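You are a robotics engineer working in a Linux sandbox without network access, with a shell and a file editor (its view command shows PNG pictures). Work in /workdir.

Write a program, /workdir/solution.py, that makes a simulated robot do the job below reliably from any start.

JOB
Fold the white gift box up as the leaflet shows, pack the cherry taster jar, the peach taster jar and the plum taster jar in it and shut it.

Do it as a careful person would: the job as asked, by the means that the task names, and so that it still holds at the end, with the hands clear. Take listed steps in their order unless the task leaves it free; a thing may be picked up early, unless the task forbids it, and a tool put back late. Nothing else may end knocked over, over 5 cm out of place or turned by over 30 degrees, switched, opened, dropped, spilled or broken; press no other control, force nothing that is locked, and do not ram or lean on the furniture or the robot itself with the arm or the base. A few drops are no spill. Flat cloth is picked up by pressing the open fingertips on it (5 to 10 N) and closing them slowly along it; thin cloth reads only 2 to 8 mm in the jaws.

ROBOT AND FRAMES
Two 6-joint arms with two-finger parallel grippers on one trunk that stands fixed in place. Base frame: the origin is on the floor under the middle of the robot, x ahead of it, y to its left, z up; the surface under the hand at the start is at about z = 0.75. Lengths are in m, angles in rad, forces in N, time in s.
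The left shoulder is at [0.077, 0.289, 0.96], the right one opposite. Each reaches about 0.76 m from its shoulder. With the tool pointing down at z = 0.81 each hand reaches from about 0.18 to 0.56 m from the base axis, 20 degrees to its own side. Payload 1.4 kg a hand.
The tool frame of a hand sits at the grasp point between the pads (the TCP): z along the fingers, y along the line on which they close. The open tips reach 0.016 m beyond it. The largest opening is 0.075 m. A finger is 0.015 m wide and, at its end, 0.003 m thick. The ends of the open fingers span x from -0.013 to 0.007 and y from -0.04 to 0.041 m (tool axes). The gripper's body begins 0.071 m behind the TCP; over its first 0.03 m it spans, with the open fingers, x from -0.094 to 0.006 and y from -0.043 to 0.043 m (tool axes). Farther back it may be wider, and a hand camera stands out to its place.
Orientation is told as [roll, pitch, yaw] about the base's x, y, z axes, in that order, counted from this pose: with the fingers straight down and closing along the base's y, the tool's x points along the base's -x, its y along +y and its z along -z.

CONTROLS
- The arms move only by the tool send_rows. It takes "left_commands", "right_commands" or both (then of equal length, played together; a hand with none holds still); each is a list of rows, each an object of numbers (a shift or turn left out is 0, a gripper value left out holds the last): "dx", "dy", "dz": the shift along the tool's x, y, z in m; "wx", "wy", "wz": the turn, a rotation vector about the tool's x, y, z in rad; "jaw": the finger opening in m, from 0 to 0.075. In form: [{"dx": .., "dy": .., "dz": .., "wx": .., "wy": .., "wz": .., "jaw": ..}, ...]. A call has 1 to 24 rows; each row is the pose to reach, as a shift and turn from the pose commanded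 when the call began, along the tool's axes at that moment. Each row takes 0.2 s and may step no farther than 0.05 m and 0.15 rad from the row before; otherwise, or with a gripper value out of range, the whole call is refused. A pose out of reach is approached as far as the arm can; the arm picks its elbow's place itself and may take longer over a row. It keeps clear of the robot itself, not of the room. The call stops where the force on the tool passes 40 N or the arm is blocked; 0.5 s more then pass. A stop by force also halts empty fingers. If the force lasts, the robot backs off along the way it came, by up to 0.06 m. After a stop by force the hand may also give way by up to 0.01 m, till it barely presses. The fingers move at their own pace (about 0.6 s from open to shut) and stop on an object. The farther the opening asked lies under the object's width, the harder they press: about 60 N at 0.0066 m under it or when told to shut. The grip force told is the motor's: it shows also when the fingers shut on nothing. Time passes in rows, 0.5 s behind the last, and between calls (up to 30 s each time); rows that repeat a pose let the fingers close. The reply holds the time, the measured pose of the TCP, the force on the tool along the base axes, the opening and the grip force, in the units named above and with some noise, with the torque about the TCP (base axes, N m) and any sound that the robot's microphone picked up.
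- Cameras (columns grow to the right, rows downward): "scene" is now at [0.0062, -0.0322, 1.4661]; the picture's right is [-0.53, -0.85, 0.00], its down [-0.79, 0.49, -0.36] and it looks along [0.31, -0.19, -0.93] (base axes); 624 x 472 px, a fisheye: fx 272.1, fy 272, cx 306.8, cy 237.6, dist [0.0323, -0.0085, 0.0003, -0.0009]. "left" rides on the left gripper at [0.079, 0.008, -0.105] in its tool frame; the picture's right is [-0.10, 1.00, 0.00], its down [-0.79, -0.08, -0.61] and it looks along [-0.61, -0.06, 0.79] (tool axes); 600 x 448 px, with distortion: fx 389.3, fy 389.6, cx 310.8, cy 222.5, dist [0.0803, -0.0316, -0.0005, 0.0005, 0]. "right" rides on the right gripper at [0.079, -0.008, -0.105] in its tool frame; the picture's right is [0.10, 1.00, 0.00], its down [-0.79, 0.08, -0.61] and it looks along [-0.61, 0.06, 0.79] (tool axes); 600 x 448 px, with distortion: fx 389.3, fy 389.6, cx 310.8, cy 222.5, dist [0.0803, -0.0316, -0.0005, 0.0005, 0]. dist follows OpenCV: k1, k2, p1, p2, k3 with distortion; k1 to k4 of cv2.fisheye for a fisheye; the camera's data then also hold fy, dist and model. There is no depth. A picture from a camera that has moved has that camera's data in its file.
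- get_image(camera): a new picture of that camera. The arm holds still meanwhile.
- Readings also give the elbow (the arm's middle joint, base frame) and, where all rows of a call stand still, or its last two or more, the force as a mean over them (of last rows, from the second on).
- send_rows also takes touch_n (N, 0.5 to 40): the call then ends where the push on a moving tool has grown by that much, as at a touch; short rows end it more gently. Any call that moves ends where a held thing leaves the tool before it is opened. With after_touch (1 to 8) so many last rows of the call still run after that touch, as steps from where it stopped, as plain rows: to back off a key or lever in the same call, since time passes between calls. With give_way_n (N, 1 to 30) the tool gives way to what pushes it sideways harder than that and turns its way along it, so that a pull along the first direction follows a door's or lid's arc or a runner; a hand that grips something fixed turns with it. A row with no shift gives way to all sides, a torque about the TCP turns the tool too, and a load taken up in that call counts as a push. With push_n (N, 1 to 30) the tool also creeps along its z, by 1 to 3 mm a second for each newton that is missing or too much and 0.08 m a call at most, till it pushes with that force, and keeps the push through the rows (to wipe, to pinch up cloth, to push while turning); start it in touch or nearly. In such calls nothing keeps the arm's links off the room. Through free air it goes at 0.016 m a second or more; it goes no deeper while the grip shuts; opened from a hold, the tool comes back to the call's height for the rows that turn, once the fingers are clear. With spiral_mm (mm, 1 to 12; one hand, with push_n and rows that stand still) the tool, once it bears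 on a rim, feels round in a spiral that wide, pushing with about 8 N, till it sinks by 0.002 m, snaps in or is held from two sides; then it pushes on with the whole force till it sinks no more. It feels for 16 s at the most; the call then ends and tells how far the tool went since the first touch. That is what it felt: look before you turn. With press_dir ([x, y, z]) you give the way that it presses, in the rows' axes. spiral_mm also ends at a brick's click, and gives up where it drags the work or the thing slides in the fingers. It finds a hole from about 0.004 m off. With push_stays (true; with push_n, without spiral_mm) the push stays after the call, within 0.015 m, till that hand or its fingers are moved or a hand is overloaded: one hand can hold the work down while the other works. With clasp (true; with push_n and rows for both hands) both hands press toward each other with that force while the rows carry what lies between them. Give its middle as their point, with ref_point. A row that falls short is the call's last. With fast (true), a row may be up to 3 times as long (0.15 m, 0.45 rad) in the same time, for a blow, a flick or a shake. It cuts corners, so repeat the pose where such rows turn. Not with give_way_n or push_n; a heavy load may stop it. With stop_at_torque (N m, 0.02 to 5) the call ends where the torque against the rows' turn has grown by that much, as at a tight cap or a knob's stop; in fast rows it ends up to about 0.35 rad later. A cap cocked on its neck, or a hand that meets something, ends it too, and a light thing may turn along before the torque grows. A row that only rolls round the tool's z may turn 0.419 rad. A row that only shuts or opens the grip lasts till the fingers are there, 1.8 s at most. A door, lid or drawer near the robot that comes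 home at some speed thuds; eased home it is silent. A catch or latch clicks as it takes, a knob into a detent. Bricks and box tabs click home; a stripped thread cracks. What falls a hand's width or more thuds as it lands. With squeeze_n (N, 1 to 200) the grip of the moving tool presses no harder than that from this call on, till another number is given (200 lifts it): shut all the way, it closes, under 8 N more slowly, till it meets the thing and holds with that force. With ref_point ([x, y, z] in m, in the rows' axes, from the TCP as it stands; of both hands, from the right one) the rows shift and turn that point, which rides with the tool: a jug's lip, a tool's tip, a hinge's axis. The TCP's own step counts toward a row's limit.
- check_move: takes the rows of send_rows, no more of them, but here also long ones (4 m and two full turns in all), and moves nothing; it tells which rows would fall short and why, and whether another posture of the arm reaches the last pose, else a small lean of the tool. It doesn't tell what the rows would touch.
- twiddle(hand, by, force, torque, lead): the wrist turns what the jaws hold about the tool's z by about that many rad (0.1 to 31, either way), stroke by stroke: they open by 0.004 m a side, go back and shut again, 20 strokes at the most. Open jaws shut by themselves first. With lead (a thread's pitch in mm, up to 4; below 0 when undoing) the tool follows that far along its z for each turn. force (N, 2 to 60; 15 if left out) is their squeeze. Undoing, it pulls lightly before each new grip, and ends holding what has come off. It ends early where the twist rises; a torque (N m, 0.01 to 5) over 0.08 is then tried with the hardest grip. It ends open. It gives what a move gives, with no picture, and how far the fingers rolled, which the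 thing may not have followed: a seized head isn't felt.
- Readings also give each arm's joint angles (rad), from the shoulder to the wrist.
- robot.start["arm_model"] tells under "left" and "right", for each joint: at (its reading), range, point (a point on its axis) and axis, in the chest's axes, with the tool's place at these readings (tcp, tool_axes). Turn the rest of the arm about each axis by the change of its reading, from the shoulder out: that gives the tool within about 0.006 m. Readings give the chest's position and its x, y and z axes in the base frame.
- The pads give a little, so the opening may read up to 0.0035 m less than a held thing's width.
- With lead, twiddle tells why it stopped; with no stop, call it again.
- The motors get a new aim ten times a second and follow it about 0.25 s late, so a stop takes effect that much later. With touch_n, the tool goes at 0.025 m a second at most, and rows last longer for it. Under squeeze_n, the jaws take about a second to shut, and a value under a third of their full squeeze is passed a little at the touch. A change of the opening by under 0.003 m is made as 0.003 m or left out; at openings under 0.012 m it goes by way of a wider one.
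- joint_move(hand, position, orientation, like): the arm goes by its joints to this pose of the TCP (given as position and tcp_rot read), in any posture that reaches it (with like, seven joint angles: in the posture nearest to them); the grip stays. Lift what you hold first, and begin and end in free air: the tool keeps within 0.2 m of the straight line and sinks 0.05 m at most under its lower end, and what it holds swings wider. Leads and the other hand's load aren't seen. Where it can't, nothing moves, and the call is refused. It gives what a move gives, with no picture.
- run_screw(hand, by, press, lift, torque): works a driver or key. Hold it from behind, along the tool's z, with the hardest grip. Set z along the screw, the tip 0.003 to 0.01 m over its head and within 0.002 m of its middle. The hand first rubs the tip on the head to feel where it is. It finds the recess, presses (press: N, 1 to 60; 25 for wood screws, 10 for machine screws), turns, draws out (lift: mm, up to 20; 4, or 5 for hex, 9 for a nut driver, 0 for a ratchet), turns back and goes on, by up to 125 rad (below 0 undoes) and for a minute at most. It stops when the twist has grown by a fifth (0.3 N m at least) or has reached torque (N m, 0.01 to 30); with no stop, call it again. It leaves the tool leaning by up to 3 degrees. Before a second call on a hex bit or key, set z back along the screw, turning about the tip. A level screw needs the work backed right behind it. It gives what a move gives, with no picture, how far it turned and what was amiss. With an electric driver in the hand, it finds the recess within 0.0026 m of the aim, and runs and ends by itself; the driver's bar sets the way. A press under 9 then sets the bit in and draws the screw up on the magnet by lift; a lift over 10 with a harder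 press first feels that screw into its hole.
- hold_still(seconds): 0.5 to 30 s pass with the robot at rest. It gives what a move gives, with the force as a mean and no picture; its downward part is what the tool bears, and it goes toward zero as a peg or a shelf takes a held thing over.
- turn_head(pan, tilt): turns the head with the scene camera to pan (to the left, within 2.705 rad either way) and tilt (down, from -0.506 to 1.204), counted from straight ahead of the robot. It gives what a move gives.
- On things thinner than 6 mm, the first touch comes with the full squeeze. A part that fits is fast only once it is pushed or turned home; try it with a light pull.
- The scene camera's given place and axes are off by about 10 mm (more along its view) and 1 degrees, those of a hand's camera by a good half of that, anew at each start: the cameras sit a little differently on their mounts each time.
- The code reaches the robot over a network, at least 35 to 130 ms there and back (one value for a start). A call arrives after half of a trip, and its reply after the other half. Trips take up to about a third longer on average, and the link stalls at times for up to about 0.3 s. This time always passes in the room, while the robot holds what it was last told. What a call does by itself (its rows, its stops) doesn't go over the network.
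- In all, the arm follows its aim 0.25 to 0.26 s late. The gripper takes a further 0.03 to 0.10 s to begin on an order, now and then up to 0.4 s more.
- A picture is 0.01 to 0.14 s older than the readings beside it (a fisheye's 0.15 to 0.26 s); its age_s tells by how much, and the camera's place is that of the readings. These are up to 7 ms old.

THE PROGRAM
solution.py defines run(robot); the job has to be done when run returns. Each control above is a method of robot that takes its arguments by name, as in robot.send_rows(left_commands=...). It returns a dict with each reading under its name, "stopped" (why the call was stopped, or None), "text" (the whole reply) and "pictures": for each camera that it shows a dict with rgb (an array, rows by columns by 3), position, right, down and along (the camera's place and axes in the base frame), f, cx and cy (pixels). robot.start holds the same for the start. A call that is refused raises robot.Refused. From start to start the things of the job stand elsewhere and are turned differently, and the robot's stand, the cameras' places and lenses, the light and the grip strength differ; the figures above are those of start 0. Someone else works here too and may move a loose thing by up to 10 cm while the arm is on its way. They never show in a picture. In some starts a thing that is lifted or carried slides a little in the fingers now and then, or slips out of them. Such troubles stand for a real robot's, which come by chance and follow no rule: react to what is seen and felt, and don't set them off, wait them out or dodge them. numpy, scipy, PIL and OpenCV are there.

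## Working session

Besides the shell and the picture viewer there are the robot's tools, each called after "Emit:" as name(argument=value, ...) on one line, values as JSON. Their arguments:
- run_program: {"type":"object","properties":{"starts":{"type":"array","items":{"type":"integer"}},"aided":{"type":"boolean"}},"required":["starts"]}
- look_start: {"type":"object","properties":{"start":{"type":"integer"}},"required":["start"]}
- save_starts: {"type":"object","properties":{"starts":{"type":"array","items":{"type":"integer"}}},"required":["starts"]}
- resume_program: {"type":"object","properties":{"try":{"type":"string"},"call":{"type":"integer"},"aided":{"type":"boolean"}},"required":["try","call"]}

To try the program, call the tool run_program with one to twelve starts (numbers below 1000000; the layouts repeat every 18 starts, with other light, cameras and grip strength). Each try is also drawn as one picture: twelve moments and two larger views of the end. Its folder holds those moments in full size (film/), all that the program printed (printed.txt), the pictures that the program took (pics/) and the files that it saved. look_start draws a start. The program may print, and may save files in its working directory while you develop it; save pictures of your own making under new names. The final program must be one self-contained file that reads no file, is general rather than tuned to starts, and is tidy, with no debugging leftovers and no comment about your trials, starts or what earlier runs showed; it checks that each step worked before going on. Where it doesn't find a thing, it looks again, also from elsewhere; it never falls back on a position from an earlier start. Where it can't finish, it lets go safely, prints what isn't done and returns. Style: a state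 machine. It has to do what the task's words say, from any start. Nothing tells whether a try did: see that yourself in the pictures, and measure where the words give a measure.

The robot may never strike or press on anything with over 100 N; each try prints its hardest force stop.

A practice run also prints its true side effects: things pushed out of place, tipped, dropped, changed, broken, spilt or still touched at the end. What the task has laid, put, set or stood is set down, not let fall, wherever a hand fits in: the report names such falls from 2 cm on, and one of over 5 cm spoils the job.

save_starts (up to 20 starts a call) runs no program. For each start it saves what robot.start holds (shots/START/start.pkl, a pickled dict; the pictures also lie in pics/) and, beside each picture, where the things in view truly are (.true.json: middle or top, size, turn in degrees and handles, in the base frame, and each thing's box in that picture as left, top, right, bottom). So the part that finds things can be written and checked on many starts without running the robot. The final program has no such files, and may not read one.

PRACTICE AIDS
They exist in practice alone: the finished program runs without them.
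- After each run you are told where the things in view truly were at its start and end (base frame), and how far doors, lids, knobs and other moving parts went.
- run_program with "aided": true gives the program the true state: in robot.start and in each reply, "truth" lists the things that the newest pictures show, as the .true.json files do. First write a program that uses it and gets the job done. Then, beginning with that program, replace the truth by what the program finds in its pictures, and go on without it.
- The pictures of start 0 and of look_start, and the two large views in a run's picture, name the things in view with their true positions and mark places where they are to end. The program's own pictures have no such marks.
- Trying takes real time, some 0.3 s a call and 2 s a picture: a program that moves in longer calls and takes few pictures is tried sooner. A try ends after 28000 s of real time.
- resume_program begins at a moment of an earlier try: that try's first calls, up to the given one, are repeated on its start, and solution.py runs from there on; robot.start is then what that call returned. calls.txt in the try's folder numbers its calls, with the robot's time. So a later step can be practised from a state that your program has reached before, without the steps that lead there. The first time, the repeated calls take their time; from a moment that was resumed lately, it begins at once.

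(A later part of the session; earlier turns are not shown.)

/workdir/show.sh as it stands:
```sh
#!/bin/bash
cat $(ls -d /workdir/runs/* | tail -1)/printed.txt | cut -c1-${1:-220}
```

```bash
cd /workdir && ./show.sh 175 | sed 's/[lr][fb]e=[0-9]* //g' | head -60
```

```text
roll 1 6s
  l cost 196.7 room -0.87 flaws 3.6 seat 0.0; 1.12 lag -0.9; 1.8 box(h1) 0.8 b59; 1.9 box(h1) 0.1 b59; 1.10 box(h1) -0.4 b59; 1.11 box(h1) -0.0 b59; 1.12 box(h1) -0.0 b59; 1.1
  x -53 -1.71 0.39 0.01 0.01 -25 -0.09 0.35 0.27 0.64 0.38 0.08 -0.76
  l cost 45.6 room 0.15 flaws 3.6 seat 8.5; 1.12 lag 0.2; 1.10 box(h1) 0.7 b39; 1.11 box(h1) 0.7 b39; 1.12 box(h1) 0.7 b39; 1.13 box(h1) 0.7 b39; 1.14 box(h1) 0.7 b39; 1.15 bo
  x -58 2.52 0.30 0.00 -0.35 -25 -0.19 0.55 0.27 0.15 0.38 -0.02 -0.36
  l cost 0.0 room 1.72 flaws 0.0 seat 0.0
  x -55 -89 1.57 0.40 0.38 0.08 -0.76
948 key 1 l -54,-53,25 F 0,0,-1 g26 | F=87 B=85 lO=21 (390 79 y-43 t0) 
951 key 2 l -55,-53,23 F 0,0,1 g2 | F=87 B=85 lO=21 (390 79 y-43 t0) 
953 key 7 l 32,-138,22 F 0,0,-1 g2 | F=86 B=80 lO=21 (390 -11 y-20 t0) 
955 key 8 l 32,-139,21 F 0,0,1 g26 | F=86 B=80 lO=21 (390 -11 y-20 t0) 
956 key 9 l 32,-141,82 F 0,0,3 g26 | F=86 B=80 lO=21 (390 -11 y-20 t0) 
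look 373: F=86 B=80 rO=22 lW=2 lO=21 box(0.383 -0.013 0.750 y-20 t0) share 0.89 off [-0.3  0.1  0.2  0.2  1.3  0.2]
roll 1 6s
  l cost 8.7 room 0.73 flaws 3.7 seat 0.0; 1.12 lag 0.7
  x -61 11 0.30 0.01 -0.39 -25 -0.19 0.58 0.21 0.45 0.38 -0.01 -0.36
972 key 1 l -65,10,9 F 0,0,-1 g0 | F=86 B=80 lO=21 (390 -11 y-20 t0) 
974 key 2 l -70,10,1 F 2,0,-15 g0 | F=86 B=80 lO=21 (390 -11 y-20 t0) 
979 key 1 r 277,-25,47 F 1,1,-2 g75 | F=86 B=80 lO=21 (390 -11 y-20 t0) 
986 key 9 r 80,-29,30 F 0,1,-4 g29 | F=86 B=81 lO=21 rO=90 rT=79 rI=71 (390 -11 y-20 t0) 
987 key 10 r 80,-29,7 F -1,0,-5 g29 | F=86 B=81 lO=21 rO=90 rT=76 rI=84 (390 -11 y-20 t0) 
990 key 11 r 90,-30,7 F 0,0,1 g8 | F=86 B=81 lO=21 rO=90 rT=69 rI=111 (390 -12 y-20 t0) 
992 key 12 r 89,-31,4 F -1,1,-16 g8 | F=86 B=81 lO=21 rO=90 rT=69 rI=111 (390 -12 y-20 t0) 
994 key 13 r 91,-31,3 F -1,0,-4 g24 | F=86 B=81 lO=21 rO=90 rT=68 rI=107 (390 -12 y-20 t0) 
995 key 14 r 85,-32,10 F 1,1,1 g24 | F=86 B=81 lO=21 rO=89 rT=66 rI=101 (390 -12 y-20 t0) 
998 key 15 r 89,-30,9 F 0,0,0 g9 | F=86 B=81 lO=21 rO=90 rT=69 rI=111 (390 -12 y-20 t0) 
1000 key 16 r 89,-32,6 F -1,1,-17 g9 | F=86 B=81 lO=21 rO=90 rT=69 rI=111 (390 -12 y-20 t0) 
1002 key 17 r 92,-32,2 F -1,0,-4 g24 | F=86 B=81 lO=21 rO=90 rT=69 rI=108 (390 -12 y-20 t0) 
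1004 key 18 r 87,-43,93 F 0,0,1 g24 | F=85 B=81 lO=21 rO=51 rT=42 rI=65 (390 -12 y-20 t0) 
1006 key 4 l -72,12,38 F -1,0,2 g0 | F=85 B=81 lO=21 rO=51 rT=42 rI=65 (390 -12 y-20 t0) 
look 395: F=85 B=81 rO=51 rT=43 rI=65 lW=1 lO=21 box(0.381 -0.013 0.750 y-21 t0) share 0.82 off [ 0.1  0.  -0.1 -1.3  2.  -0. ]
seat 1 1s
  r cost 63.1 room -0.38 flaws 16.6 seat 0.0; 0.2 lag -0.4; 0.1 box(h0) 0.4 b0; 0.2 box(h0) 0.1 b0; 0.3 box(h0) 0.1 b0
  x 158 -30 -0.15 0.21 1.75 0.38 -0.01 -0.36
  r cost 15.7 room 0.62 flaws 11.5 seat 0.1; 0.2 box(h0) 0.6 b22; 0.3 box(h0) 0.6 b22
  x 158 -26 -0.65 -0.00 -3.15 0.37 -0.01 -1.10
  l cost 0.0 room 1.94 flaws 0.0 seat 0.0
  x -36 -87 1.57 0.42 0.38 -0.01 -0.36
1023 key 1 l -36,-55,23 F 0,0,0 g26 | F=85 B=81 lO=21 rI=65 (390 -12 y-20 t0) 
1026 key 2 l -36,-55,22 F 0,0,0 g2 | F=85 B=81 lO=21 rI=65 (389 -12 y-20 t0) 
1028 key 8 l -70,-15,22 F 0,0,-1 g2 | F=86 B=81 lO=21 rI=65 (383 -8 y-62 t0) 
1030 key 9 l -71,-14,22 F 0,0,1 g26 | F=86 B=81 lO=21 rI=65 (383 -8 y-62 t0) 
1031 key 10 l -74,-18,81 F 0,0,2 g26 | F=86 B=81 lO=21 rI=65 (383 -8 y-62 t0) 
look 407: F=87 B=81 rO=52 rT=42 rI=65 lO=21 box(0.373 -0.008 0.750 y-62 t0) share 0.88 off [-0.   0.2  0.4 -2.5  2.8  0.5]
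seat 1 1s
  r cost 15.2 room 0.62 flaws 11.2 seat 0.0; 0.2 box(h0) 0.6 b0; 0.3 box(h0) 0.6 b0
  x 158 -27 -0.64 -0.00 3.14 0.37 -0.01 -1.08
1046 key 1 r 139,-27,59 F -1,0,-1 g0 | F=86 B=81 rO=51 rT=42 rI=65 (383 -8 y-62 t0) 
1048 key 2 r 155,-45,9 F 0,0,-5 g0 | F=86 B=81 rO=51 rT=42 rI=65 (383 -8 y-62 t0) 
1050 key 4 r 156,-29,81 F 0,0,1 g0 | F=86 B=81 rO=51 rT=42 rI=65 (383 -8 y-62 t0) 
look 417: F=87 B=81 rO=50 rT=43 rI=66 lO=21 box(0.373 -0.010 0.750 y-62 t0) share 0.90 off [ 0.1 -0.2  0.3 -2.1  0.8 -0.2]
roll -1 5s
  r cost 815.7 room -1.48 flaws 3.4 seat 0.0; 0.2 lag 0.7; 1.18 obst -1.0 b58; 0.1 box(h0) -0.3 b50; 0.2 box(h0) -0.4 b50; 1.0 box(h0) -0.4 b50; 1.1 box(h0) -0.4 b50; 1.2 box(
  x 35 -20 -0.15 0.32 1.65 12 0.33 -0.14 0.60 0.65 0.37 -0.01 -1.09
  r cost 409.7 room -0.28 flaws 1.8 seat 1.3; 0.2 lag 0.5; 0.2 obst -0.2 b58; 1.1 obst 0.3 b59; 0.1 box(h0) 0.5 b52; 0.2 box(h0) 0.4 b52; 1.0 box(h0) 0.4 b52; 1.1 box(h0) 0.4 
  x 35 -16 -0.34 0.14 3.18 -15 -0.20 0.48 0.28 0.35 0.36 0.10 -2.85
  r cost 0.2 room 1.21 flaws 0.0 seat 0.0
  x 24 -90 1.84 -0.76 0.37 -0.01 -1.09
1079 key 1 r 22,-52,28 F 0,0,-2 g26 | F=86 B=81 rO=51 rT=42 rI=65 (383 -8 y-62 t0) 
1082 key 2 r 22,-53,27 F 0,0,-1 g2 | F=87 B=80 rO=51 rT=42 rI=65 (382 -9 y-63 t0) 
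```

```bash
cd /workdir && ls && wc -l src/*.py && ls exp tools && cat mk.sh go.sh show.sh
```

```text
__pycache__
exp
go.sh
last.sh
mk.sh
old
pics
runs
shots
show.sh
solution.py
src
start0
tools
view
   77 src/cal.py
   58 src/cam.py
  169 src/cell.py
  148 src/dbg.py
   80 src/find.py
  123 src/geo.py
   91 src/jobs.py
  237 src/kin.py
  329 src/motions.py
  190 src/plan.py
   95 src/rig.py
  120 src/rig0.py
  129 src/step.py
  156 src/track.py
 2002 total
exp:
e1.py
e10.py
e11.py
e12.py
e13.py
e14.py
e15.py
e16.py
e17.py
e18.py
e19.py
e2.py
e20.py
e21.py
e22.py
e23.py
e24.py
e25.py
e26.py
e27.py
e28.py
e29.py
e3.py
e4.py
e5.py
e6.py
e7.py
e8.py
e9.py

tools:
cal1.py
cal2.py
cal3.py
cal4.py
cal5.py
cal6.py
cal7.py
common.py
edit.py
fake.py
montage.py
outline.py
plan_view.py
scan.py
t1.py
t10.py
t11.py
t12.py
t13.py
t14.py
t2.py
t3.py
t4.py
t5.py
t6.py
t7.py
t8.py
t9.py
#!/bin/bash
# mk.sh experiment.py [checkpoint.pkl]
cd /workdir; cat src/kin.py src/cam.py src/geo.py src/track.py src/find.py src/plan.py src/rig.py src/step.py src/motions.py src/jobs.py src/cal.py src/cell.py src/dbg.py $1 > solution.py
[ -n "$2" ] && python3 -c "
import sys,zlib,base64
print('BLOB=%r'%base64.b64encode(zlib.compress(open('$2','rb').read())).decode())" >> solution.py
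python3 -m py_compile solution.py
#!/bin/bash
# go.sh exp run [call]: build with the run's checkpoint (latest if no call)
cd /workdir; d=$(ls -d runs/$2_*|head -1); n=${3:-$(ls $d | grep -o '^cp[0-9]*' | tr -d cp | sort -n | tail -1)}
./mk.sh exp/$1.py $d/cp$n.pkl && echo "$d call $n"
#!/bin/bash
cat $(ls -d /workdir/runs/* | tail -1)/printed.txt | cut -c1-${1:-220}
```

```bash
cd /workdir && cat src/kin.py src/cam.py src/geo.py
```

```text
import re
from functools import cached_property
from itertools import groupby

import numpy as np
import cv2
from scipy.optimize import least_squares
from scipy.spatial.transform import Rotation

MM = 0.001
DEG = np.pi / 180
TABLE = 0.75
DOWN = np.diag([-1.0, 1.0, -1.0])
EX, EY, EZ = np.eye(3)
RANDOM = np.random.default_rng(0)


# ---------------------------------------------------------------- poses (single or stacked)

def norm(v):
    return np.linalg.norm(v, axis=-1)


def unit(v):
    return np.asarray(v, float) / (norm(v)[..., None] + 1e-12)


def vec(*parts):
    return np.stack(np.broadcast_arrays(*parts), -1).astype(float)


def wrap(a):
    return (a + np.pi) % (2 * np.pi) - np.pi


def skew(v):
    return np.cross(np.eye(3), v[..., None, :])


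def turn(v):
    """The rotation matrix of a rotation vector."""
    K, a = skew(unit(v)), norm(v)[..., None, None]
    return np.eye(3) + np.sin(a) * K + (1 - np.cos(a)) * (K @ K)


def rotvec(R):
    return Rotation.from_matrix(R).as_rotvec()


def pose(R, p):
    T = np.zeros(np.broadcast_shapes(np.shape(R)[:-2], np.shape(p)[:-1]) + (4, 4))
    T[..., :3, :3], T[..., :3, 3], T[..., 3, 3] = R, p, 1
    return T


def rotate(T, v):
    return (T[..., :3, :3] @ np.asarray(v, float)[..., None])[..., 0]


def inv(T):
    R = np.swapaxes(T[..., :3, :3], -1, -2)
    return pose(R, -rotate(R, T[..., :3, 3]))


def apply(T, pts):
    """Carry one point, or rows of points, by a pose."""
    if np.ndim(pts) == 1:
        return rotate(T, pts) + T[..., :3, 3]
    return pts @ np.swapaxes(T[..., :3, :3], -1, -2) + T[..., None, :3, 3]


def shifted(T, d):
    return pose(T[..., :3, :3], T[..., :3, 3] + d)


def nudged(T, d):
    """A pose turned about its own origin by d[:3] and shifted by d[3:], both in the base's axes."""
    return pose(turn(d[:3]) @ T[:3, :3], T[:3, 3] + d[3:])


def difference(A, B):
    """The nudge that takes B to A."""
    return np.r_[rotvec(A[:3, :3] @ B[:3, :3].T), A[:3, 3] - B[:3, 3]]


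def on_table(x, y, yaw):
    return pose(turn(vec(0, 0, yaw)), vec(x, y, TABLE))


def heading(T):
    return np.arctan2(T[1, 0], T[0, 0])


# ---------------------------------------------------------------- arms

class Chain:
    """Kinematics of one arm: a yaw joint, three pitch joints, a side bend and a roll."""
    LIVE = [0, 1, 3, 4, 5, 6]

    def __init__(self, start, side):
        m = start["arm_model"][side]
        chest = pose(np.array(start["chest axes"]).T, start["chest position"])
        self.at = np.array(m["at"])[self.LIVE]
        self.lo, self.hi = np.array(m["range"])[self.LIVE].T
        self.point = P = apply(chest, np.array(m["point"])[self.LIVE])
        self.axis = unit(rotate(chest, np.array(m["axis"])[self.LIVE]))
        self.lines = np.stack([np.c_[P, np.ones(6)], np.c_[self.axis, np.zeros(6)]], -1)
        self.twist = pose(skew(self.axis), np.cross(P, self.axis)) - np.diag([0, 0, 0, 1])
        self.tool = chest @ pose(Rotation.from_matrix(np.array(m["tool_axes"]).T).as_matrix(), m["tcp"])
        wrist = P[5] + self.axis[5] * ((P[4] - P[5]) @ self.axis[5])
        self.wrist = apply(inv(self.tool), wrist)
        self.shoulder = norm(P[1, :2] - P[0, :2]), P[1, 2]
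        self.links = norm(P[2] - P[1]), norm(P[3] - P[2]), norm(wrist - P[3])
        self.zero = self.angles(self.tool)[0]
        self.sign = np.sign(np.diag(self.angles(self.forward(self.at + 0.02 * np.eye(6))[0])[0] - self.zero))

    def forward(self, q):
        """The tool's pose, and a point and the direction of each joint's axis."""
        a = (q - self.at)[..., None, None]
        joints = np.eye(4) + np.sin(a) * self.twist + (1 - np.cos(a)) * (self.twist @ self.twist)
        for i in range(1, 6):
            joints[..., i, :, :] = joints[..., i - 1, :, :] @ joints[..., i, :, :]
        lines = joints[..., :3, :] @ self.lines
        return joints[..., 5, :, :] @ self.tool, lines[..., 0], lines[..., 1]

    def angles(self, T):
        """Geometric joint angles for tool poses, and the length of reach left over."""
        R, W = T[..., :3, :3], apply(T, self.wrist)
        dx, dy = W[..., 0] - self.point[0, 0], W[..., 1] - self.point[0, 1]
        yaw = np.arctan2(dy, dx)
        c, s = np.cos(yaw)[..., None], np.sin(yaw)[..., None]
        out, side = R[..., 0, :] * c + R[..., 1, :] * s, R[..., 1, :] * c - R[..., 0, :] * s
        dip = np.arctan2(-R[..., 2, 2], out[..., 2])
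        upper, fore, hand = self.links
        r = np.hypot(dx, dy) - hand * np.cos(dip) - self.shoulder[0]
        z = W[..., 2] + hand * np.sin(dip) - self.shoulder[1]
        span, aim = np.hypot(r, z), np.arctan2(-z, r)
        first = aim - np.arccos(np.clip((upper ** 2 + span ** 2 - fore ** 2) / (2 * upper * span), -1, 1))
        second = aim + np.arccos(np.clip((fore ** 2 + span ** 2 - upper ** 2) / (2 * fore * span), -1, 1))
        u = -out * np.sin(dip)[..., None] - R[..., 2, :] * np.cos(dip)[..., None]
        bend, roll = np.arcsin(np.clip(side[..., 2], -1, 1)), np.arctan2(u[..., 1], u[..., 0])
        return vec(yaw, first, second - first, dip - second, bend, roll), upper + fore - span

    def inverse(self, T):
        """Joint angles for tool poses, and the length of reach left over."""
        g, spare = self.angles(T)
        middle = (self.lo + self.hi) / 2
        return middle + wrap(self.at + self.sign * (g - self.zero) - middle), spare


TIP = np.array([0, 0, 16 * MM])
WIDE = 75 * MM
STIFFNESS = np.array([80.0, 80, 80, 10, 10, 10])


class Arm:
    """One arm: its readings, and how its true pose differs from them."""
    # Joint offsets (6), sag of the four loaded joints (4), lean (2) and shift (3) of the base, camera mount (6).
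    USUAL = np.r_[np.zeros(6), 0.0012, 0.001, 0.008, 0.01, 0, -0.019, np.zeros(9)]
    SPREAD = np.r_[0.008, 0.01, 0.01, 0.06, 0.04, 0.04, 0.0007, 0.0007, 0.004, 0.004,
                   0.006, 0.006, 0.02, 0.012, 0.012, 0.012, 0.012, 0.012, 0.004, 0.004, 0.006]
    # What each joint carries, in kg lumped at the joints and at the hand's middle.
    MASSES = np.triu(np.tile([0, 0.6, 1.1, 0.5, 0.5, 0, 1.2], (6, 1)))

    def __init__(self, start, side):
        self.side, self.chain = side, Chain(start, side)
        self.error = self.USUAL.copy()
        self.read(start)
        self.aim, self.jaw = self.reading, self.gap
        self.lens = View(start["pictures"][side])
        self.nominal_mount = inv(self.reading) @ self.lens.T
        self.astray = False

    def read(self, reply):
        s = self.side
        self.reading = pose(Rotation.from_euler("xyz", reply[s + "_tcp_rot"]).as_matrix() @ DOWN, reply[s + "_position"])
        self.gap, self.grip = reply[s + "_finger_gap"], reply[s + "_finger_force"]

    def base(self):
        R, foot = turn(np.r_[self.error[10:12], 0]), self.chain.point[0]
        return pose(R, foot - R @ foot + self.error[12:15])

    def bend(self, q):
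        """True joint angles less their readings."""
        T, P, axes = self.chain.forward(q)
        masses = self.MASSES @ np.concatenate([P, apply(T, [-0.038, 0, -0.115])[..., None, :]], -2)
        moments = masses - self.MASSES.sum(1)[:, None] * P
        weight = 9.81 * (moments[..., 0] * axes[..., 1] - moments[..., 1] * axes[..., 0])
        return self.error[:6] + weight * np.r_[0, self.error[6:10], 0]

    def true_joints(self, reading):
        q = self.chain.inverse(reading)[0]
        return q + self.bend(q)

    def tool_at(self, q):
        return self.base() @ self.chain.forward(q)[0]

    @property
    def q(self):
        return self.true_joints(self.reading)

    @property
    def tool(self):
        return self.tool_at(self.q)

    @property
    def mount(self):
        return self.nominal_mount @ pose(turn(self.error[15:18]), self.error[18:])

    def camera(self, read):
        """The true pose of the hand's camera, from the pose that comes with a picture."""
        return self.tool_at(self.true_joints(read @ inv(self.nominal_mount))) @ self.mount

    def solve(self, T):
        """True joint angles for true tool poses, and their least distance from a limit (below 0: out of reach)."""
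        q, spare = self.chain.inverse(inv(self.base()) @ T)
        return q, np.minimum(self.leeway(q), 10 * spare - 0.05)

    def leeway(self, q):
        offset = self.error[:6]
        return np.minimum(q - self.chain.lo - np.maximum(offset, 0), self.chain.hi + np.minimum(offset, 0) - q).min(-1)

    def levers(self, q):
        """How each joint moves and turns the fingertips."""
        T, points, axes = self.chain.forward(q)
        return np.concatenate([np.cross(axes, apply(T, TIP)[..., None, :] - points), axes], -1)

    def give(self, q, load):
        """How far the soft joints trail their aims while the fingertips exert a force and a torque."""
        return (self.levers(q) * load[..., None, :]).sum(-1) / STIFFNESS

    def push(self):
        """The force that the fingertips exert, from how far the joints trail their aims."""
        q = self.chain.inverse(self.reading)[0]
        trust = 1 / np.array([0.6, 0.8, 0.6, 0.1, 0.1, 0.1])
        torque = STIFFNESS * (self.chain.inverse(self.aim)[0] - q)
        return np.linalg.lstsq(self.levers(q)[:, :3] * trust[:, None], torque * trust, rcond=None)[0]


# ---------------------------------------------------------------- cameras

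class View:
    """A picture with its camera model."""

    def __init__(self, pic):
        self.rgb = pic["rgb"]
        R = np.array([pic["right"], pic["down"], pic["along"]], float).T
        self.T = pose(Rotation.from_matrix(R).as_matrix(), pic["position"])
        self.f = np.array([pic["f"], pic.get("fy", pic["f"])], float)
        self.c = np.array([pic["cx"], pic["cy"]], float)
        self.k = np.r_[pic.get("dist", []), np.zeros(5)][:5]
        self.fisheye = pic.get("model") == "fisheye"
        self.size = np.array(self.rgb.shape[1::-1])

    def pixels(self, P):
        """Pixels of points given in the camera's own frame."""
        k = self.k
        if self.fisheye:
            r = np.hypot(P[..., 0], P[..., 1]) + 1e-12
            a = np.arctan2(r, P[..., 2])
            s = a * a
            xy = P[..., :2] * (a * (1 + s * (k[0] + s * (k[1] + s * (k[2] + s * k[3])))) / r)[..., None]
        else:
            xy = P[..., :2] / np.maximum(P[..., 2:], 1e-3)
            x, y = xy[..., 0], xy[..., 1]
            s = np.minimum(x * x + y * y, 1.5)
            g = 1 + s * (k[0] + s * (k[1] + s * k[4]))
            xy = np.stack([x * g + 2 * k[2] * x * y + k[3] * (s + 2 * x * x),
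                           y * g + k[2] * (s + 2 * y * y) + 2 * k[3] * x * y], -1)
        return xy * self.f + self.c

    def project(self, pts, T=None):
        return self.pixels(apply(inv(self.T if T is None else T), pts))

    def rays(self, px):
        """Unit rays through pixels, in the camera's own frame."""
        px = np.asarray(px, float).reshape(-1, 1, 2)
        K = np.array([[self.f[0], 0, self.c[0]], [0, self.f[1], self.c[1]], [0, 0, 1]])
        if self.fisheye:
            xy = cv2.fisheye.undistortPoints(px, K, self.k[:4].copy())
        else:
            xy = cv2.undistortPoints(px, K, self.k)
        d = np.c_[xy.reshape(-1, 2), np.ones(len(px))]
        return d / np.linalg.norm(d, axis=1, keepdims=True)

    def on_level(self, px, z, T=None):
        """Where the rays through pixels meet the level z."""
        T = self.T if T is None else T
        d = self.rays(px) @ T[:3, :3].T
        return T[:3, 3] + d * ((z - T[2, 3]) / d[:, 2])[:, None]

    def sample(self, pts, img=None, T=None):
        """The picture's values at a 2-d array of points."""
        px = self.project(pts, T).astype(np.float32)
        return cv2.remap(self.rgb if img is None else img, px[..., 0], px[..., 1], cv2.INTER_LINEAR)


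# ---------------------------------------------------------------- the box

CARD = 3 * MM
CREASE = 1.9  # N m to be asked for per metre of crease


class Panel:
    """One panel of the flat blank: its outline, and the crease that joins it to its parent."""

    def __init__(self, name, parent, pivot, out, outline, creases):
        self.name, self.parent = name, parent
        self.pivot = np.r_[np.array(pivot) * MM, CARD / 2]
        self.out = np.r_[out, 0.0]
        self.axis = np.cross(self.out, EZ)
        self.outline = np.array(outline, float) * MM
        self.creases = creases
        self.moment = CREASE * np.ptp(self.outline @ self.axis[:2])
        hull = cv2.convexHull(self.outline.astype(np.float32))[:, 0]
        along = np.roll(hull, -1, 0) - hull
        self.normals = unit(np.c_[along[:, 1], -along[:, 0]]).astype(np.float32)
        self.offsets = (self.normals * hull).sum(1)

    def beyond(self, pts):
        """How far points (3 by n) of the flat frame lie outside the outline."""
        return (self.normals @ pts[:2] - self.offsets[:, None]).max(0)


def make_panels():
    """The mailer's blank; x runs along the front wall, y toward the lid, sizes in millimetres."""
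    def both(half):
        return half + [(-x, y) for x, y in half[::-1]]

    def flip(outline, sx, sy=1):
        return [(sx * x, sy * y) for x, y in outline]

    ear = [(90.5, 54.3), (133, 54.3), (137.2, 58.5), (137.2, 94.4), (112.3, 108.7), (90.5, 110.3)]
    wing = [(82.5, 114.5), (90, 116), (99, 119.5), (108, 125.3), (117, 133.5), (125, 143.5), (133.7, 156.5),
            (133.7, 186.8), (82.5, 205)]
    inner = [(160.8, -48.7), (219.8, -45.7), (219.8, -9), (222.8, -9), (222.8, 9), (219.8, 9), (219.8, 45.7), (160.8, 48.7)]
    notch = [(90.5, -51.5), (90.5, -112.4), (10.5, -112.4), (7.4, -105), (0.1, -101.9)]
    tuck = [(77.4, 211.4), (77.4, 245.5), (74.6, 256), (66.9, 263.7), (56.4, 266.5)]
    panels = [Panel("floor", None, (0, 0), (1, 0), both([(93.3, -51.5), (93.3, 51.5)]), (0, 1, 2, 3)),
              Panel("front", "floor", (0, -51.5), (0, -1), both(notch), (0, 8, 9)),
              Panel("back", "floor", (0, 51.5), (0, 1), both([(90.5, 51.5), (90.5, 112.4)]), (0, 1, 2, 3)),
              Panel("lid", "back", (0, 112.4), (0, 1), both([(82.5, 112.4), (82.5, 211.4)]), (0, 1, 2, 3)),
              Panel("tuck", "lid", (0, 211.4), (0, 1), both(tuck), (9,))]
    for s in (1, -1):
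        out = (s, 0)
        panels += [
            Panel(("front ear", s), "front", (89.6 * s, 0), out, flip(ear, s, -1), (5,)),
            Panel(("back ear", s), "back", (89.6 * s, 0), out, flip(ear, s), (5,)),
            Panel(("wing", s), "lid", (81.6 * s, 0), out, flip(wing, s), (8,)),
            Panel(("outer", s), "floor", (93.3 * s, 0), out,
                  flip([(93.3, -52.8), (154.3, -52.8), (154.3, 52.8), (93.3, 52.8)], s), (1, 3)),
            Panel(("top", s), ("outer", s), (154.3 * s, 0), out,
                  flip([(154.3, -49), (160.8, -49), (160.8, 49), (154.3, 49)], s), (1, 3)),
            Panel(("inner", s), ("top", s), (160.8 * s, 0), out, flip(inner, s), (7,))]
    return panels


PANELS = make_panels()
INDEX = {p.name: i for i, p in enumerate(PANELS)}
CREASE_AXES = np.array([p.axis for p in PANELS])


class Box:
    """The pose of the box's floor, the angle of every crease, and where these carry each panel."""

    def __init__(self, T, angles=None):
        self.T = T
        self.angles = np.zeros(len(PANELS)) if angles is None else np.array(angles, float)
        frames = [T]
        for p, R in zip(PANELS[1:], turn(CREASE_AXES * self.angles[:, None])[1:]):
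            frames.append(frames[INDEX[p.parent]] @ pose(R, p.pivot - R @ p.pivot))
        self.frames = np.array(frames)

    def __getitem__(self, name):
        return self.angles[INDEX[name]] / DEG

    def folded(self, changes):
        angles = self.angles.copy()
        for name, degrees in changes.items():
            angles[INDEX[name]] = degrees * DEG
        return Box(self.T, angles)

    def at(self, T):
        return Box(T, self.angles)

    def spot(self, name, x, y, z):
        """Where a point of a panel is, given in millimetres on the flat blank; z is 0 on its outer face."""
        return rotate(self.frames[INDEX[name]], vec(x, y, z) * MM) + self.frames[INDEX[name], :3, 3]

    def corners(self):
        return [apply(F, np.c_[p.outline, np.zeros(len(p.outline))]) for p, F in zip(PANELS, self.frames)]

    def seat(self):
        """Where the floor lies when it is pressed flat on the table."""
        normal = self.T[:3, 2]
        level = turn(unit(np.cross(normal, EZ)) * np.arccos(min(normal[2], 1))) @ self.T[:3, :3]
        low = np.array([0, -np.sign(self.T[2, 1]) * 51.5 * MM, 0])
        return on_table(*(apply(self.T, low) - level @ low)[:2], heading(level))

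    def flat(self, name="floor"):
        """The box in the frame of its seat, with one panel lying on the table."""
        return self.at(inv(self.frames[INDEX[name]]) @ self.T)

    def local(self):
        return self.at(inv(self.seat()) @ self.T)

    @cached_property
    def raised(self):
        return [(p, F) for p, F, corners in zip(PANELS, inv(self.frames).astype(np.float32), self.corners()) if corners[:, 2].max() > CARD]

    def distance(self, pts, touched=(), free=False):
        """How far points (3 by n) in the seat's frame are from the table and from every raised panel."""
        nearest = pts[2] - np.float32(CARD / 2)
        for p, F in self.raised:
            flat = F[:3, :3] @ pts + F[:3, 3:]
            gap = np.hypot(np.maximum(p.beyond(flat), 0), flat[2] - CARD / 2)
            nearest = np.minimum(nearest, gap + free if p.name in touched else gap)
        return nearest - CARD / 2
```

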